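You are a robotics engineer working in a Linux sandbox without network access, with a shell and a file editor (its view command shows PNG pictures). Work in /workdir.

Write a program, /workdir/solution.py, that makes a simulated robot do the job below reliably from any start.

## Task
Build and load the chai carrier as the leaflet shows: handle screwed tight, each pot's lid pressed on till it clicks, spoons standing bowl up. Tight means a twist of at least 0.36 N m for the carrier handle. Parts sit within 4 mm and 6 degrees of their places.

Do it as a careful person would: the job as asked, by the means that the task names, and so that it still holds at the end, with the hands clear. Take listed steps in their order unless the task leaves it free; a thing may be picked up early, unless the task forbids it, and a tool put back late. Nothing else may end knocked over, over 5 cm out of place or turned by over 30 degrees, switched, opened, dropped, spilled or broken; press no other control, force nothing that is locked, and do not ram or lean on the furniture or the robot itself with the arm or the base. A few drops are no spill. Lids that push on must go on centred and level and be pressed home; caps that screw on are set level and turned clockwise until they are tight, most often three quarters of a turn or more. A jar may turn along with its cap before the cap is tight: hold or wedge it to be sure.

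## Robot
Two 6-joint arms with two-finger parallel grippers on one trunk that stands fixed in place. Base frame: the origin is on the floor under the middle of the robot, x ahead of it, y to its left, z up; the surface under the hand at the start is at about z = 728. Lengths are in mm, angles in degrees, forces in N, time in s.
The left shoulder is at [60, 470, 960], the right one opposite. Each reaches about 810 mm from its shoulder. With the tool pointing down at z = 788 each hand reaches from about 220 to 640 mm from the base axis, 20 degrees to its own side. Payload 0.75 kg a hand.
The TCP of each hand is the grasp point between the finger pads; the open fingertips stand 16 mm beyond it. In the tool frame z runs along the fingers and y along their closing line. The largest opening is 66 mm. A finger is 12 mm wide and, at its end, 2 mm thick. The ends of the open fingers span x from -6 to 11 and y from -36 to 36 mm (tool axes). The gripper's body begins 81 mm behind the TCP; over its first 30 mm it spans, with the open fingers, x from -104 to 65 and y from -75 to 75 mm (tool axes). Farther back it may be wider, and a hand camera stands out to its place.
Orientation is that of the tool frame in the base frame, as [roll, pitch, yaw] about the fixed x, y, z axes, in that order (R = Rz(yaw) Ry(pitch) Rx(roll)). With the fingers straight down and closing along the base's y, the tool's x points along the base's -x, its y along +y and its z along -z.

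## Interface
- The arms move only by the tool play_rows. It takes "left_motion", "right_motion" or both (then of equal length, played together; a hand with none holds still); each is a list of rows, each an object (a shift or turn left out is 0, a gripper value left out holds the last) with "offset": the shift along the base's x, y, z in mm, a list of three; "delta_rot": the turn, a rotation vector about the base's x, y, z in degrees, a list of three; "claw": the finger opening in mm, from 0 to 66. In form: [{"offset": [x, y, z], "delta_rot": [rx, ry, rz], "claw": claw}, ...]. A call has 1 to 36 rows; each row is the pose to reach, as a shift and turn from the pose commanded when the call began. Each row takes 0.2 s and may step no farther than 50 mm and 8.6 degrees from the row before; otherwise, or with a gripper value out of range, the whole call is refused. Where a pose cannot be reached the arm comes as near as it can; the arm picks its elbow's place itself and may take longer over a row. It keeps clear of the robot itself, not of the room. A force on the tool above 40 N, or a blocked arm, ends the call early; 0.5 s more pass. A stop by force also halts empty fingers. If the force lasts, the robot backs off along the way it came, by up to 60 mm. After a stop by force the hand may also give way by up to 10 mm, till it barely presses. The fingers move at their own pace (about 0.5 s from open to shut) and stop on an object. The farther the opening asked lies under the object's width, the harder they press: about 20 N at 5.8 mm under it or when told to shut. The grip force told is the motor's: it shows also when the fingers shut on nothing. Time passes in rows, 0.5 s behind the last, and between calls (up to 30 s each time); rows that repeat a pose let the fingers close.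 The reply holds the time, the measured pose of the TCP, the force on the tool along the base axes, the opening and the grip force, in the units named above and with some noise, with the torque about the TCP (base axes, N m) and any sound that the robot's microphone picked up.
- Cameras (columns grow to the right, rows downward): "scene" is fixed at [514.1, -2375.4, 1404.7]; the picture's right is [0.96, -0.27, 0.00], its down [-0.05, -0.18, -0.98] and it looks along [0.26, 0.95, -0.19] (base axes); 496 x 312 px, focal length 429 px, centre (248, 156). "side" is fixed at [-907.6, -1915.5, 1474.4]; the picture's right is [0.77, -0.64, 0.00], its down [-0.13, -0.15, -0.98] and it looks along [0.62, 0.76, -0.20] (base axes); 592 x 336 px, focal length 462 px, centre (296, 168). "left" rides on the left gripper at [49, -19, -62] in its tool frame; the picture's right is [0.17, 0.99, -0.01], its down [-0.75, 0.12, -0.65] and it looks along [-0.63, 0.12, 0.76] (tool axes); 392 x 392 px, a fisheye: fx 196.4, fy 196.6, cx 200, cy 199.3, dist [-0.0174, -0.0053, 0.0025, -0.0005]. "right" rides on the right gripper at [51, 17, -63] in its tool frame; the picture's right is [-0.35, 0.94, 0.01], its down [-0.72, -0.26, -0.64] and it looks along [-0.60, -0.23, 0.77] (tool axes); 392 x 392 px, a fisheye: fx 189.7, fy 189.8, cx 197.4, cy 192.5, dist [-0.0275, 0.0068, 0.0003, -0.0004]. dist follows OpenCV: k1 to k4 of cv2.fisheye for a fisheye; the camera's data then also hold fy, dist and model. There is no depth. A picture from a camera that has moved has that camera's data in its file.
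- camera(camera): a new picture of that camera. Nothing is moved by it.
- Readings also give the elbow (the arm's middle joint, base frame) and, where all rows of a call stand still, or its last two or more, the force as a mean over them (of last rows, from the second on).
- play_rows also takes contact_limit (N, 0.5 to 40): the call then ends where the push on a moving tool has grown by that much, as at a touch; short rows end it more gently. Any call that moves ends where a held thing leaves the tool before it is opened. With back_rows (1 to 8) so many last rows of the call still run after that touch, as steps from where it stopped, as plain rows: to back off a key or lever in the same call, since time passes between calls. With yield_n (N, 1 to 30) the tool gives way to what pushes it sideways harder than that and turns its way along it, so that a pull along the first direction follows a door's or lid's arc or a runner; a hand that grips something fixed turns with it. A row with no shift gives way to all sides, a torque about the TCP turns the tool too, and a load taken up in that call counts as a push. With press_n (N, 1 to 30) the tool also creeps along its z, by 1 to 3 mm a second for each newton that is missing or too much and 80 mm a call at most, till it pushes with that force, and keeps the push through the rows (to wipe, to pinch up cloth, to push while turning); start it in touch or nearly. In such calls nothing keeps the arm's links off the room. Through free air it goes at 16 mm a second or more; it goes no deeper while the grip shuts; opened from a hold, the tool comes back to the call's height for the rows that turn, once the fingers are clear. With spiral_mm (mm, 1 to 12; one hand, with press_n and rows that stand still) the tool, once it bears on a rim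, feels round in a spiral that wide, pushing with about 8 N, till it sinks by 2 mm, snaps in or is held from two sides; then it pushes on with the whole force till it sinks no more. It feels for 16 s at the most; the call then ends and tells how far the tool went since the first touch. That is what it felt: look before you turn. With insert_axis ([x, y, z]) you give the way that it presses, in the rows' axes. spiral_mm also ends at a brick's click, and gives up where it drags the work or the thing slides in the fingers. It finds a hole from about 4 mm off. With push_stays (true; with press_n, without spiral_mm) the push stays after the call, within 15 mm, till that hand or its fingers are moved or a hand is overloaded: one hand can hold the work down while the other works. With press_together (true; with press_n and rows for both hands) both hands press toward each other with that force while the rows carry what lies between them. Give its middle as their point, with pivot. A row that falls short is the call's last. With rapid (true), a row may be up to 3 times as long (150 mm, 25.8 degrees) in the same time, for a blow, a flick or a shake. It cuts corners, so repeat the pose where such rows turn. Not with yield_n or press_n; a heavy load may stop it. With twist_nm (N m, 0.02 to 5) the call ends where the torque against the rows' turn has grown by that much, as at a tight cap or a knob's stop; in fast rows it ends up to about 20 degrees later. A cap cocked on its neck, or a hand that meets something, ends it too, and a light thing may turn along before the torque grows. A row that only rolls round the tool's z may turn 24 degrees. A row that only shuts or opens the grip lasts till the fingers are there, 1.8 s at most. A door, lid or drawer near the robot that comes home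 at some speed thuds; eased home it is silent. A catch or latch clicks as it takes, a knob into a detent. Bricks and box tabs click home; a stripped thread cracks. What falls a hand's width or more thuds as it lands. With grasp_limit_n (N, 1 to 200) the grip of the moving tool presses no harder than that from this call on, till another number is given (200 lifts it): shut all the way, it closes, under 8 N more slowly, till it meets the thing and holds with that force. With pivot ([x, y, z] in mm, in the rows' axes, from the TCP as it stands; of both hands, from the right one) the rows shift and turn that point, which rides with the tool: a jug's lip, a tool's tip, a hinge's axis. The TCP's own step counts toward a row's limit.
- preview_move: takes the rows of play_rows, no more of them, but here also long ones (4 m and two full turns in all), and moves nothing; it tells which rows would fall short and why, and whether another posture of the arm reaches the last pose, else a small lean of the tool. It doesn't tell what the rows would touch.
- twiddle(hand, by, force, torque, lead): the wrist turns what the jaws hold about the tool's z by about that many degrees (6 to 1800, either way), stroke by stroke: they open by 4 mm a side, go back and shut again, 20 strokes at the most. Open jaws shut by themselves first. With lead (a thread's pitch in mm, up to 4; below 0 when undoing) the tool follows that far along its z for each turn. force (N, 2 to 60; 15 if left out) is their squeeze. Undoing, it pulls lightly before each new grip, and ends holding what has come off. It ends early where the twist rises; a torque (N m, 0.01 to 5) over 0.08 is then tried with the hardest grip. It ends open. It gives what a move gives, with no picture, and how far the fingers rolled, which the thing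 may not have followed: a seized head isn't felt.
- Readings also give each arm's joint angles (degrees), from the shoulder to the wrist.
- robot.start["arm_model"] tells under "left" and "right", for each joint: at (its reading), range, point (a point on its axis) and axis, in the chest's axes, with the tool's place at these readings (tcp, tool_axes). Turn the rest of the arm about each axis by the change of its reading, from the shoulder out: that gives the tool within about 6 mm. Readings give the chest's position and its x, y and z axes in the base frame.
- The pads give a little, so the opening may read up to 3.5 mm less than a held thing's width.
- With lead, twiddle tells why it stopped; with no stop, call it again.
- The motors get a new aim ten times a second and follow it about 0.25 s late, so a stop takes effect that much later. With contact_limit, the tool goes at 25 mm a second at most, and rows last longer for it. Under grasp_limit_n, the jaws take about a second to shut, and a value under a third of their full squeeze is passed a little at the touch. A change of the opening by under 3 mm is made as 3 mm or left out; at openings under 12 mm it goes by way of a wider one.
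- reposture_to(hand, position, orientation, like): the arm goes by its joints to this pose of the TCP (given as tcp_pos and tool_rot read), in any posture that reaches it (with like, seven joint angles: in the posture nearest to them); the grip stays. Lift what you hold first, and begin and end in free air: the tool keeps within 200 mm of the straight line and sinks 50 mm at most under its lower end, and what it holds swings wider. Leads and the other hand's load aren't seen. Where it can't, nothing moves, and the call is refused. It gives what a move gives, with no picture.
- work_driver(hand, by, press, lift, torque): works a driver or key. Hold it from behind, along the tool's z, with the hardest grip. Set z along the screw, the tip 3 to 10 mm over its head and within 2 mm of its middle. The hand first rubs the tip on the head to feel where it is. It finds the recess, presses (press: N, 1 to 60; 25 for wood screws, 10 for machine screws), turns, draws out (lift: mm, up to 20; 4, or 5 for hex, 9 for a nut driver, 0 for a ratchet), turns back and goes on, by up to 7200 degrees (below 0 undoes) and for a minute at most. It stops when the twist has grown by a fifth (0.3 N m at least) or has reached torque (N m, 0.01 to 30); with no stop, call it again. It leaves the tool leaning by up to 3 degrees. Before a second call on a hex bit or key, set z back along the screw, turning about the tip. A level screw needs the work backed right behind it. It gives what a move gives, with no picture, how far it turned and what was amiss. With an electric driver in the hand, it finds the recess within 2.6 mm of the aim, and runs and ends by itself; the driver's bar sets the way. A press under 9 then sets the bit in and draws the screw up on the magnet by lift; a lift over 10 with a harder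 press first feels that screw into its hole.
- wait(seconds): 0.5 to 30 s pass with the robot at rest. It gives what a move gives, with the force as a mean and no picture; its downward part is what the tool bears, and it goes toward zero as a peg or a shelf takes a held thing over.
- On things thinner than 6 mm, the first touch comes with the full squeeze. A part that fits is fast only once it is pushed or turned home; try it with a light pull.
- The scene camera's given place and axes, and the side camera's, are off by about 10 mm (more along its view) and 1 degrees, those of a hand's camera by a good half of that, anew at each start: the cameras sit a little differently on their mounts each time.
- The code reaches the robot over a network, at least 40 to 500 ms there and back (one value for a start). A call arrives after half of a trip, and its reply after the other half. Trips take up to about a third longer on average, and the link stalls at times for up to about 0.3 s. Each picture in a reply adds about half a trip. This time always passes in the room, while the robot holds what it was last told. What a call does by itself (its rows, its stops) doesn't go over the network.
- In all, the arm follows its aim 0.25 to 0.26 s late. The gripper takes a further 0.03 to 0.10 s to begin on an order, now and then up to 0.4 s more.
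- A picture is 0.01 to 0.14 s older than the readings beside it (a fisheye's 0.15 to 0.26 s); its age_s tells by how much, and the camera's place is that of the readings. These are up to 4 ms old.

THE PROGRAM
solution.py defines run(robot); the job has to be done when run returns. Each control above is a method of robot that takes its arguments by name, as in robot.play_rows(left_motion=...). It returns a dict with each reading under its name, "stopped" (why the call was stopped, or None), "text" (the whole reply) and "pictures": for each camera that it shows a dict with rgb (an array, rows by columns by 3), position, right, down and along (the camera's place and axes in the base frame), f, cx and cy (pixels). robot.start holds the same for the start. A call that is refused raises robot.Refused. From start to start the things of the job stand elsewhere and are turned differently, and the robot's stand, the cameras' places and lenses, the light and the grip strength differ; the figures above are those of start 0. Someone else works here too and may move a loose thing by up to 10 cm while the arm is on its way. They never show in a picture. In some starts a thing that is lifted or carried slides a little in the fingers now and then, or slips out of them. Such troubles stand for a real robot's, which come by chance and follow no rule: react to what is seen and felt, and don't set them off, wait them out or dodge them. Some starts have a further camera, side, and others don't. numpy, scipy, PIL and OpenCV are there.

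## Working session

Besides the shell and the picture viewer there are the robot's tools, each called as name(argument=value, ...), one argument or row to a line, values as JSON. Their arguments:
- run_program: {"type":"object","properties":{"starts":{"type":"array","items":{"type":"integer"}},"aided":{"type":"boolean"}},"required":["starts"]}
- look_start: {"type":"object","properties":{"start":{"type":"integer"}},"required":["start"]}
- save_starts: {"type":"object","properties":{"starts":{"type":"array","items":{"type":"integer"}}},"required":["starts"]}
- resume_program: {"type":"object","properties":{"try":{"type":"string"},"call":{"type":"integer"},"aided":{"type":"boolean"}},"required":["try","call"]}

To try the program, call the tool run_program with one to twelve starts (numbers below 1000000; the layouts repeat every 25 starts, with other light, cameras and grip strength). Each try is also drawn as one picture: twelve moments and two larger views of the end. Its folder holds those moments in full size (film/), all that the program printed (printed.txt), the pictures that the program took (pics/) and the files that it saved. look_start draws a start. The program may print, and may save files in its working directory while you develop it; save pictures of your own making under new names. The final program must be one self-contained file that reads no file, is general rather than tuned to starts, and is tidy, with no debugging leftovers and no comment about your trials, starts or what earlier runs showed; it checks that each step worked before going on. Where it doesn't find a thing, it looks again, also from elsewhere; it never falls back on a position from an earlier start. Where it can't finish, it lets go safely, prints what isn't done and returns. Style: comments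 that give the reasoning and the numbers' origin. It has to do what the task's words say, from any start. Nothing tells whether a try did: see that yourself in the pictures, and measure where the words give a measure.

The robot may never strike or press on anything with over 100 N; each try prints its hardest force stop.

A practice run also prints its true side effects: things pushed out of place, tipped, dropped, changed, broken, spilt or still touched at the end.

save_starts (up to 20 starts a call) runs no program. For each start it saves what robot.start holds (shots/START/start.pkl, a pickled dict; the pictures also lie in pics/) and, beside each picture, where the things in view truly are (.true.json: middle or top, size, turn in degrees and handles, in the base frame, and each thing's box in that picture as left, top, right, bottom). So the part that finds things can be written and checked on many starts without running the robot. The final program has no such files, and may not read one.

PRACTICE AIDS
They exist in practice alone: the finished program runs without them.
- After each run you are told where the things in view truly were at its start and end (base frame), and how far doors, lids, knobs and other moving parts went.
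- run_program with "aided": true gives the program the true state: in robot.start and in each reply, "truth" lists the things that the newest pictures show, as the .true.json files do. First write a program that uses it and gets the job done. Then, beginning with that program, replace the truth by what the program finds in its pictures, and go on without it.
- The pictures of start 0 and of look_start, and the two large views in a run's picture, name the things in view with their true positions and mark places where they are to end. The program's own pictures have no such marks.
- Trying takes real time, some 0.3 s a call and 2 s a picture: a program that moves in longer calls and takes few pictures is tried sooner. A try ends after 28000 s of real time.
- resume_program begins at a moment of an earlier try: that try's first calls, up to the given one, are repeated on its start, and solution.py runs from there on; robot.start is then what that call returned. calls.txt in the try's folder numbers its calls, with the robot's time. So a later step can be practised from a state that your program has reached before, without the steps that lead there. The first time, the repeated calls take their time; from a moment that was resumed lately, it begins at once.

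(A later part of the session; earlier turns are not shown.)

```bash
cd /workdir && cat src/55_survey.py src/45_find.py
```

```text
# --------------------------------------------------------------------------------------
# Keeping track of the things.
# --------------------------------------------------------------------------------------
# What the job needs, the easiest to tell first, since each rules out its spot for the rest.
STOCK = {"plate": 1, "base": 1, "glass": 6, "block": 1, "green lid": 1, "white lid": 1,
         "green pot": 1, "white pot": 1, "handle": 1, "sleeve": 1, "spoon": 2}
CROSSWISE = np.arange(-135, -45, 1.2)  # the turns of what is laid out facing the robot
# Spots that each arm looks at on its side: ahead of the plate's rest and to the side of it,
# the least tilt of the hand, and how far it swings round from its straight way there.
SURVEY = [(170, 70, 25, 0), (300, 200, 25, -35), (350, 250, 30, 0), (320, 280, 25, 35), (300, 370, 20, 0),
          (150, 370, 10, 0), (160, 240, 15, 0), (10, 230, 5, 0), (0, 360, 5, 0)]


def survey(room, swing=0):
    """Pictures of the whole working area."""
    views = []
    for arm in room.arms[::-1]:
        for ahead, aside, tilt, more in SURVEY:
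            views += room.look_at(arm, room.centre + [ahead, aside * arm.sign, 0], swing + more * arm.sign, tilt)
    return views


def map_clutter(room, views):
    """What has no part in the job: two leaflets at the back, and to the right two bowls,
    beyond which stands a tiffin frame some 230 mm tall."""
    def around(kind, xs, ys, count, yaws=None):
        grid = level_grid(xs, ys, CELL) + room.centre * [1, 1, 0]
        return [Thing(kind, pose) for score, pose in
                guesses(kind, RESTS[kind][0], views, grid, room.table, count, yaws) if score > 0.15]

    bowls = around("bowl", (-50, 480), (-720, -340), 2)
    room.things += bowls + around("leaflet", (200, 620), (-400, 400), 1, CROSSWISE) \
        + around("leaflet", (180, 720), (-1000, -300), 1, CROSSWISE)
    for bowl in bowls:
        room.fixtures.append(spheres(bowl.middle + box((-60, 0, 60), [-130], (0, 60, 120, 180)), 45))


def whole_table(room):
    return level_grid((-200, 520), (-620, 500), CELL) + room.centre * [1, 1, 0]


def patch(spot, half):
    return level_grid((-half, half), (-half, half), CELL) + spot * [1, 1, 0]


def take_stock(room, views, grid, ways=1):
    """Search the views for whatever is missing. Gives the names that stay missing."""
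    for name, count in room.wanted.items():
        lack = count - len(room.all(name))
        if lack and name == "spoon" and room.all("block"):
            room.things += standing_spoons(room.one("block"), views, room.table, room.resting(), lack)
            lack = (count - len(room.all(name))) * (ways > 1)
        if lack:
            room.things += search(name, views, grid, room.table, room.resting(), ways + (name == "handle"), lack,
                                  CROSSWISE if name in ("plate", "base", "block", "rest") else None)
    return [name for name, count in room.wanted.items() if len(room.all(name)) < count]


def prepare(room):
    """Calibrate the arms and find the things, from other sides too if some are hidden."""
    room.things, room.fixtures = [], [DECK]
    room.things.append(Thing("plate", calibrate(room)))
    views = survey(room)
    map_clutter(room, views)
    for swing in (35, -35, None):
        missing = take_stock(room, views, whole_table(room))
        note('missing', missing, stock_errors(room))  #DEV
        if not missing or swing is None:
            break
        views += survey(room, swing)
    room.one("base")
    room.ground = ConvexHull(np.vstack([apply(thing.pose, thing.shape.corners)[:, :2]
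                                        for thing in room.things if thing.name in STOCK])).equations
    room.floor = room.table


def level(pose, height):
    """The pose set level at a height."""
    return shift([*origin(pose)[:2], height]) @ turn(2, bearing(axis_of(pose, 0)))


def move_carrier(room, pose):
    room.one("base").pose = pose
    for thing in room.things:
        if thing.seat is not None:
            thing.pose = pose @ thing.seat


def locate_carrier(room, views, spot=0 * Z):
    """Measure the carrier anew, by the ring plate once that is on. Whatever calibration has
    left over is taken up so that the given spot of the carrier comes out right."""
    base, part = room.one("base"), room.top_of_carrier()
    seat = np.eye(4) if part is base else part.seat
    best, screens = None, [thing for thing in room.things if thing is not part]
    for y, x, yaw in zip(*combos((0, -9, 9), (0, -9, 9), (0, -5, 5))):
        guess = level(base.pose, room.table) @ shift([x, y, 0]) @ turn(2, yaw)
        fit = Fit(part.shape.outline, guess @ seat, views, (8, 8, 2, 0.4, 0.4, 3), (8, 6, 4, 3, 2, 2),
                  screens, guess @ shift(spot))
        if best is None or fit.share > best.share + 0.05:
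            best = fit
        if best.share > 0.62:
            break
    pose = best.pose @ inv(seat) @ shift(spot)
    note('carrier', best.share, best.count, untwist(inv(level(base.pose, room.table) @ shift(spot)) @ pose))  #DEV
    seen = best.share > 0.52 and best.count > (35 if best.share > 0.8 else 50)
    if seen:
        move_carrier(room, level(pose, origin(pose)[2]) @ shift(-spot))
    return seen


def find_carrier(room, arm=None):
    """Look at the carrier, and search round about if it has been moved."""
    base = room.one("base")
    views = look_round(room, base.middle, (0,), arm)
    if views and not locate_carrier(room, views):
        name, rise = ("base", 0) if room.top_of_carrier() is base else ("plate", PLATE_SEAT - PLATE_REST)
        views += look_round(room, base.middle, (-35, 35), arm)
        for found in search(name, views, patch(base.middle, 320), room.table + rise, [], yaws=CROSSWISE):
            move_carrier(room, level(found.pose, room.table))


def look_round(room, spot, swings=(-35, 0, 35), arm=None):
    spot = np.r_[spot[:2], room.table + 20]
    return [view for swing in swings for view in room.look_at(arm or room.nearest_arm(spot), spot, swing, 20)]


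def look_again(room, everywhere):
    """After trouble: find anew the thing that was being handled, near its last spot or else
    anywhere, standing or lying. Till then the hands keep above all that may have moved."""
    def review(things, grid, least):
        merits = {}
        for thing in things:
            near = [view for view in best_views(thing, views) if norm(view.eye - thing.middle) < 450]
            found = refit_widely(thing, near, room.resting())
            if found.in_view > 0.4 or found.merit > 1 or thing is room.in_work:  # what is out of sight is not missed
                thing.pose, merits[thing] = found.pose, found.merit
        room.things = [thing for thing in room.things if merits.get(thing, least) >= least]
        take_stock(room, views, grid, 2)
        for thing, merit in merits.items():  # a faint sight of it counts if there is no better
            if 1 < merit < least and len(room.all(thing.name)) < room.wanted[thing.name]:
                room.things.append(thing)

    thing, views = room.in_work, []
    loose = [other for other in room.resting() if other.name in room.wanted and other not in room.carrier()]
    room.floor = room.table + 110
    try:
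        find_carrier(room)
        if thing in loose:
            views += look_round(room, thing.middle)
            review(room.all("block") + room.loose("spoon") if thing.kind == "spoon" else [thing],
                   patch(thing.middle, 130 + thing.shape.size), 1.4)
        if everywhere or any(len(room.all(name)) < count for name, count in room.wanted.items()):
            views += survey(room, 25 * (-1)**len(room.failed))
            review([other for other in loose if other in room.things], whole_table(room), 1)
        note('looked again', stock_errors(room))  #DEV
    finally:
        room.floor = room.table


# --------------------------------------------------------------------------------------
# Finding things. Seen from anywhere, a level rim falls on the same spot of a plane at its
# own height; so the edges of all views are laid on that plane and searched for the rim.
# --------------------------------------------------------------------------------------
CELL = 2.0
# The ways a thing can rest: its pose on the table, the height of the rim or contour that is
# searched for, and the turn after which it looks the same. The first is the usual way.
ON_SIDE = turn(0, 90)
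RESTS = {
    "plate": [(shift(height * Z), height, 180) for height in (PLATE_REST, PIN_TOP)],
    "base": [(np.eye(4), 10, 180)],
    "sleeve": [(np.eye(4), 34, 0), (shift(11 * Z) @ ON_SIDE, 11, 180)],
    "handle": [(shift(13 * Z) @ turn(0, 91), 11, 360), (shift(3 * Z), BAR_HEIGHT + 3, 180)],
    "glass": [(np.eye(4), 85, 0), (shift(21 * Z) @ turn(0, 85), 25, 360)],
    "pot": [(np.eye(4), 70, 0), (shift(25 * Z) @ ON_SIDE, 25, 360)],
    "lid": [(np.eye(4), 11, 0)],
    "spoon": [(shift(3 * Z) @ ON_SIDE, 3, 360)],
    "rest": [(np.eye(4), 16, 180)],
    "block": [(np.eye(4), 36, 360)],
    "bowl": [(np.eye(4), 51, 0)],
    "leaflet": [(LEANING, 2, 360)],
}
# How far a resting thing may be off: along x, y and z of the room, then about them.
STANDING, LYING = (8, 8, 0.7, 0.1, 0.1, 8), (8, 8, 3, 3, 3, 8)


def laid_flat(views, grid, height):
    """The views' edge field and their darkness against the surroundings, on a level plane.
    Near and steep views count most."""
    total, weights = 0.0, 0.03
    for view in views:
        tone, clear = view.tone_at(grid + height * Z)
        way = view.eye - grid - height * Z
        weight = np.float32(clear * way[..., 2] / 200 * (200 / norm(way))**4)[..., None]
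        stretch = np.maximum(1, norm(way)**1.5 / np.abs(way[..., 2])**0.5 / view.focal[0] / CELL)
        light = tone.max(2) * clear
        dark = blur(light, 9) / (blur(clear, 9) + 1e-3) - blur(light, 2) / (blur(clear, 2) + 1e-3)
        total, weights = total + np.dstack([edge_field(tone, clear, 0.7, 0.03 / stretch), dark]) * weight, weights + weight
    return total / weights


def match(field, outline):
    """How much of a level outline lies on edges along it, with its origin at each cell."""
    half = int(np.abs(outline[:, :2]).max() / CELL) + 4
    angle = 2 * np.radians(bearing(outline[:, 3:6]) + 90)
    span = np.arange(-half, half + 1)[:, None]
    rows, columns = (np.exp(-(span - outline[:, k] / CELL)**2) for k in (0, 1))
    return sum(cv2.filter2D(field[..., k], -1, np.float32(rows * wave(angle) @ columns.T), borderType=cv2.BORDER_CONSTANT)
               for k, wave in enumerate((np.cos, np.sin))) / (np.pi * len(outline))


def peaks(score, count):
    """The cells of the highest local maxima."""
    found = map(tuple, np.argwhere((score == ndimage.maximum_filter(score, 15)) & (score > 0.05)))
    return sorted(found, key=lambda at: -score[at])[:count]


def guesses(kind, rest, views, grid, table, count, yaws=None):
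    """The likeliest poses of a thing that rests in a given way, each with its score."""
    pose, height, period = rest
    shape, field = SHAPES[kind], laid_flat(views, grid, table + height)
    pose = shift(-apply(pose, shape.middle) * [1, 1, 0]) @ pose
    outline = placed(pose, shape.outline(apply(inv(pose), [1, 1, 1e4])))
    outline = outline[np.abs(outline[:, 2] - height) < 8]
    if yaws is None:
        yaws = np.arange(0, period + 0.1, 220 / norm(outline[:, :2]).max())  # steps of 4 mm
    best, turned = np.full(grid.shape[:2], -1.0), np.zeros(grid.shape[:2])
    for yaw in yaws:
        score = match(field, placed(turn(2, yaw), outline))
        turned, best = np.where(score > best, yaw, turned), np.maximum(score, best)
    if kind == "sleeve":  # small and black: its darkness tells more than its rim
        best = best / 2 + ndimage.maximum_filter(laid_flat(views, grid, table + height / 2)[..., 2], 3)
    return [(best[at], shift(grid[at] + table * Z) @ turn(2, turned[at]) @ pose) for at in peaks(best, count)]


def best_views(thing, views, count=4):
    """The nearest views that have most of a thing in them."""
    points = thing.spheres()[:, :3]
    worth = [view.sees(points).mean()**2 / norm(view.eye - thing.middle) for view in views]
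    return [views[i] for i in np.argsort(worth)[::-1][:count] if worth[i] > 0]


def colour_fits(thing, views):
    """Whether the thing has the colour of its name. Against the camera's mean tone, green
    parts have 0.2 more green than red and blue; the sleeve is 0.25 darker, its bore 0.8."""
    def tone_of(local):
        points = apply(thing.pose, np.vstack(local))
        tones = [sample(v.tone, v.project(points))[v.sees(points)] - v.arm.grey for v in views]
        return np.median(np.vstack(tones + [np.zeros(3)]), 0)

    tone = tone_of([piece.mean(0) + 0.7 * (piece - piece.mean(0)) for piece in thing.shape.pieces])
    green = tone @ [-0.5, 1, -0.5] > 0.12
    if thing.kind == "sleeve":  # its top may shine
        return not green and (tone.mean() < -0.15 or tone_of([34 * Z, 33 * Z, 32 * Z]).mean() < -0.6)
    return {"green": green, "white": not green and tone.mean() > -0.2}.get(thing.name.split()[0], True)


# The share of its outline that a thing shows at the least; wrong spots mostly show half that.
LEAST_SHARE = {"glass": 0.4, "pot": 0.36, "sleeve": 0.5, "handle": 0.45, "rest": 0.4}


def refit(thing, views, screens=(), slack=None, about=None, reaches=(6, 4, 3, 2)):
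    """Move a copy of a thing onto the edges nearby. Its merit is over 1 if it is there."""
    found = copy.copy(thing)
    found.merit = found.in_view = 0
    views = best_views(thing, views)
    if views:
        usual = STANDING if lean(thing.pose) < 1 and thing.kind not in ("handle", "spoon") else LYING
        fit = Fit(thing.shape.outline, thing.pose, views, slack or usual, reaches,
                  [screen for screen in screens if screen is not thing],
                  shift(thing.middle if about is None else about))
        found.pose, found.in_view = fit.pose, fit.in_view
        if colour_fits(found, views):  # a glimpse of a small part proves little
            found.merit = fit.share * min(1, fit.in_view / 0.4) / LEAST_SHARE.get(thing.kind, 0.5)
    return found


def refit_widely(thing, views, screens):
    """The same from several starts, since a thin outline may catch on the wrong edge."""
    starts = list(shift(4 * heading(np.arange(0, 360, 72))) @ thing.pose)
    screens = [screen for screen in screens if screen is not thing]
    return max((refit(Thing(thing.name, pose), views, screens) for pose in [thing.pose] + starts),
               key=lambda found: found.merit)


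def search(name, views, grid, table, others, ways=1, count=1, yaws=None):
    """Up to `count` things of a name, in the first so many ways of resting, that are seen
    on the grid where none of the others stands."""
    def ranked(pairs):
        """What shows in one view only counts less: it may be anything along that line of sight."""
        return sorted(pairs, key=lambda pair: -(pair[0] + 0.5) * pair[1].merit * (3 + len(best_views(pair[1], views, 2))))

    kind, tried, found = name.split()[-1], [], []
    for rest in RESTS[kind][:ways]:
        for score, pose in guesses(kind, rest, views, grid, table, count + 6 + grid.size // 40000, yaws):
            thing = Thing(name, pose)
            if not any(other.takes_up(thing.middle, 4) for other in others):
                tried.append((score, refit(thing, views, others)))
    tried = [(score, refit_widely(thing, views, others)) for score, thing in ranked(tried)[:count + 4]]
    for _, thing in tried:
        if lean(thing.pose) > 45 and kind != "handle":  # toppled, it has two straight sides, as much else has
            thing.merit *= min(1, thing.in_view / 0.8) / 1.4
    tried = ranked(tried)
    record('search', name, [((s + .5) * t.merit, t) for s, t in tried])  #DEV
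    for _, thing in tried:
        if thing.merit > 1 and not any(other.takes_up(thing.middle, 15) for other in found):
            found.append(thing)
    return found[:count]


def stands_out(view, points):
    """How clearly a thin upright rod shows at each point, from 0 to 1, and if it is in view."""
    aside = 5 * unit(np.cross(view.eye - points, Z))
    (left, a), (middle, b), (right, c) = (view.tone_at(points + k * aside) for k in (-1, 0, 1))
    return np.tanh(np.minimum(norm(middle - left), norm(middle - right)) / 0.2), a * b * c


def stems(views, grid, table):
    """How clearly such a rod stands over each cell, above the spoons' block or the plate."""
    total, weights = 0.0, 0.3
    for view in views:
        for height in table + np.array([47, 58, 69, 80]):
            clearly, seen = stands_out(view, grid + height * Z)
            weight = seen * norm((view.eye - grid)[..., :2]) * 200 / norm(view.eye - grid - height * Z)**2
            total, weights = total + weight * clearly, weights + weight
    return total / weights


def spoon_at(foot, views, screens):
    """The spoon that stands on a spot, turned any way and leaning a little."""
    tries = [refit(Thing("spoon", shift(foot) @ turn(2, yaw)), views, screens,
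                   (1.5, 1.5, 0.7, 2.5, 2.5, 20), foot + 15 * Z, (4, 3, 2, 2)) for yaw in range(0, 180, 30)]
    return max(tries, key=lambda spoon: spoon.merit)


def standing_spoons(block, views, table, others, count):
    """Up to `count` spoons: in the block's holes, or else upright somewhere near it."""
    grid = level_grid((-130, 130), (-130, 130), CELL) + origin(block.pose) * [1, 1, 0]
    score = stems(views, grid, table)
    feet = [*apply(block.pose, BLOCK_HOLES)] + [grid[at] + (table + 6) * Z for at in peaks(score, 3)]
    found = []
    for i, foot in enumerate(feet):
        if not any(norm(foot - other) < 15 for other in feet[:i]) \
                and not any(other.takes_up(foot, 12) for other in others if other is not block):
            spoon = spoon_at(foot, views, others)
            rank = spoon.merit * score[norm((grid - foot)[..., :2]) < 5].max() + 0.1 * (i < 2)
            note('spoon', apply(inv(block.pose), foot), spoon.merit, rank)  #DEV
            found.append((rank, spoon))
    return [spoon for _, spoon in sorted(found, key=lambda pair: -pair[0]) if spoon.merit > 1][:count]
```

```bash
cd /workdir && cat src/30_view.py src/90_run.py; cat tools/off.py
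```

```text
# --------------------------------------------------------------------------------------
# Pictures, and fitting outlines to them.
# --------------------------------------------------------------------------------------
# Fits of the ring plate put the optical axis this far from the told picture centre.
CENTRE_SHIFT = np.array([0.5, 1.0])
# One finger with the jaws shut, in tool axes, as two convex pieces (triangulated from the
# hand cameras): the wedge that ends in the 12 mm tip, and the knuckle behind it.
FINGER_SEEN = [np.vstack([box((8.1, -3.7), (0, 2.6), [16]), box((19, -5), (3.5, 26), [-38])]),
               np.array([[x, y, z] for y in (3.5, 28) for x, z in
                         ((-5, -38), (19, -38), (24, -44), (24, -52), (17, -75), (-18, -75), (-6, -54))])]
# To the touch it is bulkier: its back runs straight from the tip to its slide on the rail.
FINGER_FELT = [np.vstack(FINGER_SEEN + [box((-31, 25), (3.5, 40), [-76])])]
STEP, RIDGE = 0, 1  # an outline shows as a change of colour, or as a thin bright line


def told_pose(picture):
    pose = shift(picture["position"])
    pose[:3, :3] = Rotation.from_matrix(
        np.c_[picture["right"], picture["down"], picture["along"]]).as_matrix()
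    return pose


def sample(image, pixels):
    """Image values at pixel positions (..., 2); zero outside the image."""
    flat = np.float32(pixels).reshape(-1, 2)
    padded = np.pad(flat, ((0, -len(flat) % 1024 or 1024), (0, 0))).reshape(-1, 1024, 2)
    values = cv2.remap(image, padded, None, cv2.INTER_LINEAR)
    return values.reshape(-1, *image.shape[2:])[:len(flat)].reshape(pixels.shape[:-1] + image.shape[2:])


def blur(image, sigma):
    return cv2.GaussianBlur(np.float32(image), (0, 0), sigma)


def finger_pieces(opening, finger=FINGER_FELT):
    return [(piece + opening / 2 * Y) * [1, side, 1] for side in (1, -1) for piece in finger]


class View:
    """A picture of a hand camera with the place that it was taken from."""

    def __init__(self, arm, picture):
        self.arm, self.rgb, self.opening = arm, np.asarray(picture["rgb"]), arm.width
        self.focal = np.array([picture["f"], picture["fy"]])
        self.centre = np.array([picture["cx"], picture["cy"]]) + CENTRE_SHIFT
        self.bend = np.r_[np.asarray(picture["dist"])[::-1], 1.0]
        self.q = backward(arm.nominal, told_pose(picture) @ inv(arm.told_mount))[0]
        self.place()

    def place(self):
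        """Work out the camera's pose, and which pixels show the room and not the hand."""
        self.tool = self.arm.true_pose(self.q)
        self.pose = self.tool @ self.arm.mount
        grid = np.stack(np.meshgrid(*map(np.arange, self.rgb.shape[1::-1])), -1)
        radius = norm(grid - self.centre)
        if self.arm.lens_radius is None:  # beyond the lens's circle the picture is black
            lit = blur(self.rgb.max(2), 1.5) > 30
            self.arm.lens_radius = np.percentile(radius[lit], 99.8) - 5
        ahead = self.rays(grid) @ axis_of(self.tool) > -0.08  # the gripper's body is behind
        self.clear = np.uint8((radius < self.arm.lens_radius) & ahead)
        for piece in finger_pieces(self.opening, FINGER_SEEN):
            self.clear &= 1 - self.cover(apply(self.tool, piece))

    @property
    def eye(self):
        return origin(self.pose)

    def tone(self):
        """The picture on a scale on which contrast depends little on the light."""
        return np.log(blur(self.rgb, 0.6) + 60)

    def project(self, points):
        p = (points - self.eye) @ self.pose[:3, :3]
        off = norm(p[..., :2]) + 1e-9
        angle = np.arctan2(off, p[..., 2])
        bent = angle * np.polyval(self.bend, np.minimum(angle**2, 2.4))
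        return p[..., :2] * (bent / off)[..., None] * self.focal + self.centre

    def rays(self, pixels):
        flat = (pixels - self.centre) / self.focal
        angle = bent = norm(flat) + 1e-9
        for _ in range(4):
            angle = bent / np.polyval(self.bend, np.minimum(angle**2, 2.4))
        local = np.concatenate([flat * (np.sin(angle) / bent)[..., None], np.cos(angle)[..., None]], -1)
        return local @ self.pose[:3, :3].T

    def cover(self, corners, margin=2):
        """Mask of the pixels that a convex body with these corners hides."""
        a, b = np.triu_indices(len(corners), 1)  # straight edges bulge in a fisheye
        pixels = self.project(np.vstack([corners, (corners[a] + corners[b]) / 2]))
        mask = np.zeros(self.rgb.shape[:2], np.uint8)
        hull = cv2.convexHull(np.int32(pixels.round()))
        cv2.fillConvexPoly(mask, hull, 1)
        return cv2.polylines(mask, [hull], True, 1, 2 * margin) if margin else mask

    def sees(self, points):
        return sample(self.clear, self.project(points)) > 0

    def across(self, points, tangents):
        """Pixels of outline points, and the unit vectors across the outline there."""
        pixels = self.project(points)
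        along = unit(self.project(points + 0.1 * tangents) - pixels)
        return pixels, along[..., ::-1] * [-1, 1]

    def find_edges(self, outline, reach):
        """For each outline point the likeliest edge within `reach` steps across it: its
        place, the direction across (per step), a weight from 0 to 1, and whether the point
        is in view. A step is a pixel, but 0.75 mm at least: no model here is finer."""
        pixels, normal = self.across(outline[:, :3], outline[:, 3:6])
        zoom = np.maximum(1, 0.75 * self.focal[0] / norm(outline[:, :3] - self.eye))[:, None]
        normal = normal * zoom
        steps = np.arange(-reach - 2.5, reach + 2.6, 0.5)
        spots = pixels[:, None] + normal[:, None] * steps[:, None]
        tone, along = self.tone, normal[:, None, ::-1] * [1, -1]
        profile = sum(sample(tone, spots + k * along) for k in (-1, 0, 1)) / 3
        change = norm(profile[:, 5:-3] - profile[:, 3:-5])
        grey = profile.mean(2)
        ridge = grey[:, 4:-4] - np.maximum(grey[:, :-8], grey[:, 8:]) * 0.6 \
            - np.minimum(grey[:, :-8], grey[:, 8:]) * 0.4
        strength = np.where(outline[:, 6:7] == RIDGE, ridge, change)
        steps = steps[4:-4]
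        before, here, after = strength[:, :-2], strength[:, 1:-1], strength[:, 2:]
        free = sample(self.clear, spots)[:, 5:-5] > 0
        peak = (here >= before) & (here >= after) & free
        merit = peak * np.sqrt(np.maximum(here, 0)) * np.exp(-0.5 * (steps[1:-1] / reach)**2)
        best = np.arange(len(pixels)), merit.argmax(1)
        curve = before[best] - 2 * here[best] + after[best] - 1e-9
        offset = steps[best[1] + 1] + 0.25 * np.clip((before[best] - after[best]) / curve, -1, 1)
        # Grain alone gives about 0.02; a proper edge gives 0.1 or more.
        weight = peak[best] * np.clip((here[best] - 0.02) / 0.06, 0, 1)
        visible = free[:, free.shape[1] // 2]
        return pixels + normal * offset[:, None], normal / zoom**2, weight * visible, visible

    def tone_at(self, points):
        """The tone at points of the room, and whether they are in clear view."""
        pixels = self.project(points)
        return sample(self.tone, pixels), sample(self.clear, pixels)


def ring(centre, radius, count, kind=STEP):
    """Outline of a level circle. An outline has a row (point, tangent, kind) per point."""
    out = heading(np.arange(count) * 360 / count)
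    return np.c_[centre + radius * out, np.cross(Z, out), np.full(count, kind)]


def edge(a, b, count, kind=STEP):
    a, b = np.asarray(a, float), np.asarray(b, float)
    part = (np.arange(count)[:, None] + 0.5) / count
    return np.c_[a + (b - a) * part, np.tile(unit(b - a), (count, 1)), np.full(count, kind)]


def rectangle(half_x, half_y, height, spacing=8):
    corners = [np.array([i * half_x, j * half_y, height]) for i, j in ((1, 1), (-1, 1), (-1, -1), (1, -1))]
    return np.vstack([edge(a, b, int(norm(b - a) / spacing) + 1)
                      for a, b in zip(corners, corners[1:] + corners[:1])])


def placed(pose, outline):
    return np.c_[apply(pose, outline[:, :3]), outline[:, 3:6] @ pose[:3, :3].T, outline[:, 6:]]


class Fit:
    """The pose at which a thing's outline lies on the edges in some views.

    outline(eye) gives the outline in the thing's own axes as seen from there. `slack` is
    how far the pose may plausibly be off the guess, along and about the axes of `about`.
    `share` tells how much of the visible outline found an edge within a pixel."""

    def __init__(self, outline, guess, views, slack, reaches=(6, 4, 3, 2, 2), screens=(), about=None):
        offset = np.eye(4) if about is None else inv(about) @ guess
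        root = np.array([untwist(n) for n in offset @ NUDGES[1:] @ inv(offset)]) / 0.01 / np.maximum(slack, 0.01)
        prior = root @ root.T
        self.pose = guess
        for reach in reaches:
            slopes, misses, weights, seen = [], [], [], []
            for view in views:
                local = outline(apply(inv(self.pose), view.eye))
                points = placed(self.pose, local)
                found, normal, weight, visible = view.find_edges(points, reach)
                for screen in screens:
                    visible = visible & ~screen.hides(points[:, :3], view.eye)
                nudged = self.pose @ NUDGES
                miss = ((view.project(apply(nudged, local[:, :3])) - found) * normal).sum(-1)
                slopes.append((miss[1:] - miss[0]).T / 0.01)
                misses.append(miss[0])
                weights.append(weight * visible)
                seen.append(visible)
            slope, miss, weight, seen = map(np.concatenate, (slopes, misses, weights, seen))
            drift, step = untwist(inv(guess) @ self.pose), np.zeros(6)
            for scale in np.array([1, 0.6, 0.4, 0.3, 0.3]) * reach:
                # Neighbouring points err together, so each counts as good to 1 px only.
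                trust = weight / (1 + ((miss + slope @ step) / scale)**2)**2
                self.firmness = slope.T @ (slope * trust[:, None])
                step = -np.linalg.solve(self.firmness + prior, slope.T @ (trust * miss) + prior @ drift)
            self.pose = self.pose @ twist(step)
        self.count, self.in_view = int(seen.sum()), seen.mean()
        self.share = float(weight @ (np.abs(miss + slope @ step) < 1)) / max(self.count, 1)
        self.doubt = np.sqrt(np.diag(np.linalg.inv(self.firmness + prior)))


NUDGES = np.array([twist(v) for v in np.vstack([np.zeros(6), 0.01 * np.eye(6)])])


def level_grid(x_range, y_range, cell):
    xs, ys = np.meshgrid(np.arange(*x_range, cell), np.arange(*y_range, cell), indexing="ij")
    return np.dstack([xs, ys, 0 * xs]).astype(float)


def edge_field(tone, clear, sigma=1.0, floor=0.03):
    """Edge direction at each pixel as (cos, sin) of twice its angle, scaled by a strength
    that saturates at 1, so that dark-on-light and light-on-dark count alike."""
    tone = blur(tone, sigma)
    d0, d1 = np.gradient(tone, axis=(0, 1))
    a, b, c = (d0 * d0).sum(2), (d1 * d1).sum(2), (d0 * d1).sum(2)
    clear = cv2.erode(np.uint8(clear), np.ones((3, 3)))
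    return np.float32(np.dstack([a - b, 2 * c]) * (clear / (a + b + floor**2))[..., None])


def circle_score(field, radius):
    """How much of a circle of that radius (cells) about each cell lies on edges along it."""
    span = np.arange(-int(radius) - 3, int(radius) + 4)
    i, j = np.meshgrid(span, span, indexing="ij")
    band = np.exp(-0.5 * (np.hypot(i, j) - radius)**2)
    angle = 2 * np.arctan2(j, i)
    return sum(cv2.filter2D(field[..., k], -1, np.float32(band * wave(angle) / band.sum()),
                            borderType=cv2.BORDER_CONSTANT) for k, wave in enumerate((np.cos, np.sin)))


# --------------------------------------------------------------------------------------
# Running the steps, and recovering from trouble.
# --------------------------------------------------------------------------------------
def set_aside(room, arm):
    """Put what is held back where it came from, or else on any free spot."""
    thing = arm.held
    turns = ANY_TURN if thing.kind in ROUND else HALF_TURN
    spots = arm.taken_from[None]
    if thing.kind not in ("plate", "spoon"):  # these two go nowhere but on their rest or block
        spots = spots[clearance(spots, thing.shape.pieces, room.obstacles()) > 0]
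        spots = np.vstack([spots, free_spots(room, thing, room.obstacles())])
    put_down(room, arm, best_place(room, arm, (spots[:, None] @ turns).reshape(-1, 4, 4)))


def set_down_anyhow(room, arm):
    """The last resort: go over the spot that the thing came from, if there is a way, and lower
    it till it rests on whatever is below, or as far as the arm can."""
    arm.guess_command()
    arm.fix_command()
    hands = np.array([arm.taken_from @ inv(arm.in_hand), arm.taken_at])  # as it stood, or as it was taken
    q, ok = arm.solve(shift(np.outer((0, 30, 70, 120, 200), Z)) @ hands[:, None])
    for goal in [goal for goal in q[:, 1:][ok[:, 1:] & ok[:, :1]] if room.route(arm, goal) is not None][:1]:
        with contextlib.suppress(Trouble):
            room.travel(arm, goal)
    if arm.held:
        lowest = apply(arm.pose @ arm.in_hand, arm.held.shape.corners)[:, 2].min()
        with contextlib.suppress(Trouble):
            lower(arm, shift((room.table - lowest) * Z) @ arm.pose)
    release(arm)


def clear_hands(room):
    """Let go of everything without dropping it, and take the hands away."""
    for arm in sorted(room.arms, key=lambda arm: bool(arm.held and arm.held.seat is None)):
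        for unload in (set_aside, set_aside, set_down_anyhow, set_down_anyhow):
            try:
                if arm.held and arm.held.seat is None:
                    unload(room, arm)
                elif not room.is_parked(arm):
                    release(arm)
                room.park(arm)
                break
            except Exception as trouble:
                note('CLEARING', repr(trouble), '>'.join(f.name for f in traceback.extract_tb(trouble.__traceback__)[1:]))  #DEV
                print(f"While clearing the {arm.side} hand: {trouble}.")
                room.failed.append(arm.pose)


TRIES = 5


def attempt(robot, room, what, step, *args):
    """Do a step; after trouble, let go, see how things stand now, and try again."""
    for tries in range(TRIES):
        try:
            if tries and room.ground is not None:
                look_again(room, everywhere=tries > 1)
            step(room, *args)
            checkpoint(room)  #DEV
            room.failed, room.reserve = [], RESERVE
            return True
        except Exception as trouble:  # also a refused call, or a fit that breaks down on some picture
            print(f"Trouble with {what}: {trouble}.")
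            note('TROUBLE', type(trouble).__name__, 'at', '>'.join(f.name for f in traceback.extract_tb(trouble.__traceback__)[1:]))  #DEV
            room.failed += [arm.pose for arm in room.arms if not room.is_parked(arm)]
            clear_hands(room)
    return False


def run(robot):
    room = Room(robot)
    steps = [("the parts found", prepare)] + STEPS
    room, steps = resume(robot, room, steps)  #DEV
    while steps and (attempt(robot, room, *steps[0]) or steps[0][1] is clear_way):  # that one can wait
        steps.pop(0)
    if len(steps) > 1 and room.homes and attempt(robot, room, *steps[-1]):  # tidy up all the same
        steps.pop()
    clear_hands(room)
    print("Not done: " + "; ".join(step[0] for step in steps) + "." if steps else "The carrier is built and loaded.")
import glob,sys,types,time
from common import *
np.set_printoptions(precision=2,suppress=True,linewidth=220)
for f in sorted(glob.glob('/workdir/src/[0-9]*.py')): exec(compile(open(f).read(),f,'exec'))
class FakeRobot:
    def __init__(s,d): s.start=d
def over(view,outs=(),k=3,crop=None,mask=False,gamma=1):
    im=np.uint8((np.asarray(view.rgb)/255.)**gamma*255)
    if mask is not False:
        m=view.clear if mask is True else mask
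        im=im.copy();im[(cv2.dilate(m,np.ones((3,3)))-m)>0]=(0,0,255)
    im=cv2.resize(im,None,fx=k,fy=k,interpolation=cv2.INTER_CUBIC)
    for o,col in zip(outs,[(0,255,0),(255,0,255),(0,255,255),(255,255,0)]*20):
        for u in view.project(np.asarray(o)[:,:3]): cv2.circle(im,tuple(np.int32(((u+.5)*k-.5)*8)),8,col,-1,cv2.LINE_AA,3)
    if crop is not None:
        c=np.int32(view.project(np.asarray(crop[0],float))*k);h=int(crop[1]*k);im=np.pad(im,((h,h),(h,h),(0,0)));c=np.clip(c,0,392*k).astype(int);im=im[c[1]:c[1]+2*h,c[0]:c[0]+2*h]
    return im[::-1,::-1]
exec(compile(open('/workdir/src/dev.py').read(),'/workdir/src/dev.py','exec'))
np.set_printoptions(precision=2,suppress=True,linewidth=220)
def rd(run,name):
    r=load(glob.glob(f'/workdir/runs/{run}')[0]+f'/{name}.pkl')
    if name=='views':
        for v in r:
            if v.rgb.ndim<3: v.rgb=cv2.imdecode(v.rgb,-1);v.clear=cv2.imdecode(v.clear,-1)
    return r
def pin(view,at,half,n=400,outs=(),gamma=1,up=Z):
    "virtual pinhole picture looking at a point, +-half mm wide there"
    at=np.asarray(at,float);d=unit(at-view.eye);r=unit(np.cross(d,up));dn=np.cross(d,r)
    u,v=np.meshgrid(*[np.linspace(-half,half,n)]*2)
    px=view.project(at+u[...,None]*r+v[...,None]*dn)
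    im=cv2.remap(view.rgb,np.float32(px),None,cv2.INTER_CUBIC);im=np.uint8((im/255.)**gamma*255)
    for o,col in zip(outs,[(0,255,0),(255,0,255),(0,255,255),(255,255,0)]*20):
        P=np.asarray(o)[:,:3]-view.eye;P=P/(P@d)[:,None]*norm(at-view.eye)
        for a,b in zip(P@r,P@dn): cv2.circle(im,(int((a/half+1)/2*(n-1)*8),int((b/half+1)/2*(n-1)*8)),8,col,-1,cv2.LINE_AA,3)
    return im
def wire(piece,n=8):
    h=ConvexHull(piece);E=set()
    for s,nb,eq in zip(h.simplices,h.neighbors,h.equations):
        for k in range(3):
            if eq[:3]@h.equations[nb[k]][:3]<.999: E.add(tuple(sorted(np.delete(s,k))))
    return np.vstack([np.linspace(piece[a],piece[b],n) for a,b in E])
def surveys(pat='0[01][923]_start*'):
    return sorted([d.split('/')[-2] for d in glob.glob(f'/workdir/runs/{pat}/ck_sur.pkl')],key=lambda d:int(d.split('start')[1]))
def sur(d):
    V=rd(d,'views');_,(room,plate,G)=rd(d,'ck_sur');DEV['truth']=V[-1].truth;return V,room,plate,G
```

```bash
cd /workdir && cat tools/st.py; cat src/dev.py; sed -n '/^def handle_outline/,/^SHAPES/p' src/35_shapes.py | head -80; grep -n "handle" src/35_shapes.py
```

```text
import sys,glob,re
# st.py runglob kind : compact entry statistics
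for d in sorted(glob.glob('/workdir/runs/'+sys.argv[1]+'*')):
    out=[];cur=None
    for l in open(d+'/printed.txt'):
        l=re.sub(r'\s+',' ',l.replace('array','')).strip();w=l.split(' ',1)[-1]
        if w.startswith('PLAN'):
            cur=sys.argv[2] in w[:18] and 'True' in w
            if cur: out.append('\n  '+l.split(' ')[0]+w[4:].split('[')[0])
        elif cur and w.startswith('over'): out.append(' |'+w[4:])
        elif cur and w.startswith(('enter','press')): out.append(' '+w.split(']')[0].split()[-1])
        elif cur and w.startswith('down'): out.append(' '+w[5]+w.split(']',1)[1].replace('(','').replace(')','').replace('[','').replace(']',''))
        elif cur and w.startswith('INSPECT'): out.append(' I'+w.split('[')[0].split(sys.argv[2])[-1])
    if out: print(d.split('/')[-1],''.join(out))
# ---------------- development only ----------------
import pickle, time, traceback, sys, io
np.set_printoptions(precision=1, suppress=True, linewidth=220)
DEV = {'views': [], 'calls': 0, 'log': [], 'truth': {}, 'clock': 0, 'rec': []}
def _fmt(a): return round(float(a), 2) if isinstance(a, (float, np.floating)) else a
def note(*a): print(f"[{DEV['calls']}/{len(DEV['views'])}]", *map(_fmt, a))
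def record(tag, *a): DEV['rec'].append((tag, DEV['calls'], len(DEV['views']), a))
class Spy:
    def __init__(s, robot): s._r = robot; s.start = robot.start; s.Refused = robot.Refused
    def __getattr__(s, name):
        f = getattr(s._r, name)
        def call(**kw):
            r = f(**kw); DEV['calls'] += 1
            DEV.update({k: v for k, v in r.items() if k.endswith(('_tcp_pos', '_grip_force'))})
            if 'truth' in r:
                for t in r['truth']:
                    old = [o for o in DEV['truth'] if o['name'] == t['name'] and all(norm(np.subtract(o['centre'], n['centre'])) > 9 for n in r['truth'] if n['name'] == t['name'])]
                    d = [round(norm(np.subtract(DEV[a + '_tcp_pos'], t['centre']))) for a in ('left', 'right')]
                    held = any(DEV[a + '_grip_force'] > 5 and k < (130 + 120 * ('slide_carrier' in [f.name for f in traceback.extract_stack()])) for a, k in zip(('left', 'right'), d))
                    if old and not held and not ('spoon' in t['name'] and t['tilt'] < 8 and min(d) < 50) and 'slide_carrier' not in [f.name for f in traceback.extract_stack()] and not DEV.get('quiet') and all(norm(np.subtract(o['centre'], t['centre'])) > 9 for o in DEV['truth'] if o['name'] == t['name']):
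                        note('!!MOVED', t['name'], old[0]['centre'], t['centre'], t['tilt'], 'hands', d)
                DEV['truth'] = r['truth']
            DEV['clock'] = r.get('clock', DEV['clock'])
            DEV['log'].append((DEV['calls'], name, kw, {k: v for k, v in r.items() if k not in ('pictures',)}))
            extra = {k: v for k, v in r.items() if not k.startswith(('left_', 'right_', 'chest', 'head', 'left joints', 'right joints')) and k not in ('text', 'truth', 'pictures', 'clock', 'taken', 'stops so far') and v}
            if extra: note('   robot says', extra)
            return r
        return call
_look = Arm.look
def _devlook(self):
    v = _look(self); v.index = len(DEV['views']); v.truth = DEV['truth']; v.call = DEV['calls']; c = copy.copy(v); c.rgb = cv2.imencode('.png', v.rgb)[1]; c.clear = cv2.imencode('.png', v.clear)[1]; DEV['views'].append(c); return v
Arm.look = _devlook
_follow = Arm.follow
def _devfollow(self, path, **o):
    q0 = self.q.copy(); r = _follow(self, path, **o)
    record('follow', self.side, q0, np.array(path), self.q.copy(), self.aim(), self.sense.copy(), self.command_known, r, getattr(self.held, 'name', None)); return r
Arm.follow = _devfollow
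def feel(a): return np.r_[a.reply[a.side + '_wrist_force']], 100 * np.r_[a.reply[a.side + '_torque']], a.width, a.reply[a.side + '_grip_force']
View.__getstate__ = lambda s: {k: v for k, v in s.__dict__.items() if k != 'tone'}
class _P(pickle.Pickler):
    def persistent_id(s, o):
        if isinstance(o, Spy): return 'ROBOT'
        if isinstance(o, type) and globals().get(o.__name__) is o and o.__module__ == Arm.__module__: return o.__name__
def dump(name, obj):
    with open(name, 'wb') as f: _P(f).dump(obj)
def load(name, robot=None):
    class U(pickle.Unpickler):
        def persistent_load(s, pid): return robot if pid == 'ROBOT' else globals()[pid]
    return U(open(name, 'rb')).load()
RESUME = None
DEV['step'] = 0
def checkpoint(room):
    dump(f'ck_{DEV["step"]}.pkl', (DEV['calls'], room)); note('CHECKPOINT', DEV['step'], 'clock', DEV['clock']); DEV['step'] += 1
    if DEV['step'] > DEV.get('last', 99): raise SystemExit
def resume(robot, room, steps):
    if not RESUME: return room, steps
    DEV['calls'], room = load(f'/workdir/runs/{RESUME[0]}/ck_{RESUME[1]}.pkl', robot); DEV['step'] = RESUME[1] + 1
    if isinstance(room, tuple): room = room[0]; room.homes = {'rest': room.rest_home, 'base': room.base_home}; room.wanted = dict(STOCK, rest=1); room.in_work = None
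    for t in room.things: t.shape = SHAPES[t.kind]
    room.arms[1].partner, room.arms[0].partner = room.arms
    return room, steps[DEV['step']:]
def rel(name, spot=None):
    "true pose relative to the base"
    b = true('base')
    if not b: return None
    b = b[0]; B = shift([*b['centre'][:2], b['foot_top_z'][0]]) @ turn(2, wrap(b['yaw'] + 90, 180) - 90)
    r = [(apply(inv(B), t['centre'])[:2], t['foot_top_z'][0] - b['foot_top_z'][0], t['tilt']) for t in true(name) if t['name'].endswith(name)]
    return [x for x in r if spot is None or norm(x[0] - np.array(spot)[:2]) < 30]
def stock_errors(room):
    out = []
    for t in room.things:
        T = [x for x in DEV['truth'] if x['name'].endswith(t.kind) and (t.name == t.kind or t.name.split()[0] in x['name'])]
        e = min([norm((t.middle - x['centre'])[:2]) for x in T], default=0)
        if e > 10: out.append((t.name, t.middle, round(e)))
    return out
def true(name): return [t for t in DEV['truth'] if name in t['name']]
def tsay(name): return [(t['centre'], t['yaw'], t['tilt']) for t in true(name)]
_run = run
def run(robot):
    t0 = time.time(); DEV['truth'] = robot.start.get('truth', {})
    if RESUME: Room.__init__ = lambda *a: None
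    try: _run(Spy(robot))
    except SystemExit: pass
    except Exception: print(traceback.format_exc())
    finally:
        dump('views.pkl', DEV['views']); dump('log.pkl', DEV['log']); dump('rec.pkl', DEV['rec'])
        import resource; print('real', round(time.time() - t0), 'MB', resource.getrusage(0).ru_maxrss // 1000, 'cpu', round(time.process_time())); print(' ' * 3000)
99:BAR_HEIGHT = 131.2  # the axis of the handle's wooden bar above its socket's mouth
123:    "handle": Shape(lathe((0, 17.5, 12.9), (17.5, 25.5, 12.8, 5), (25.5, BAR_HEIGHT - 9, 5))
```

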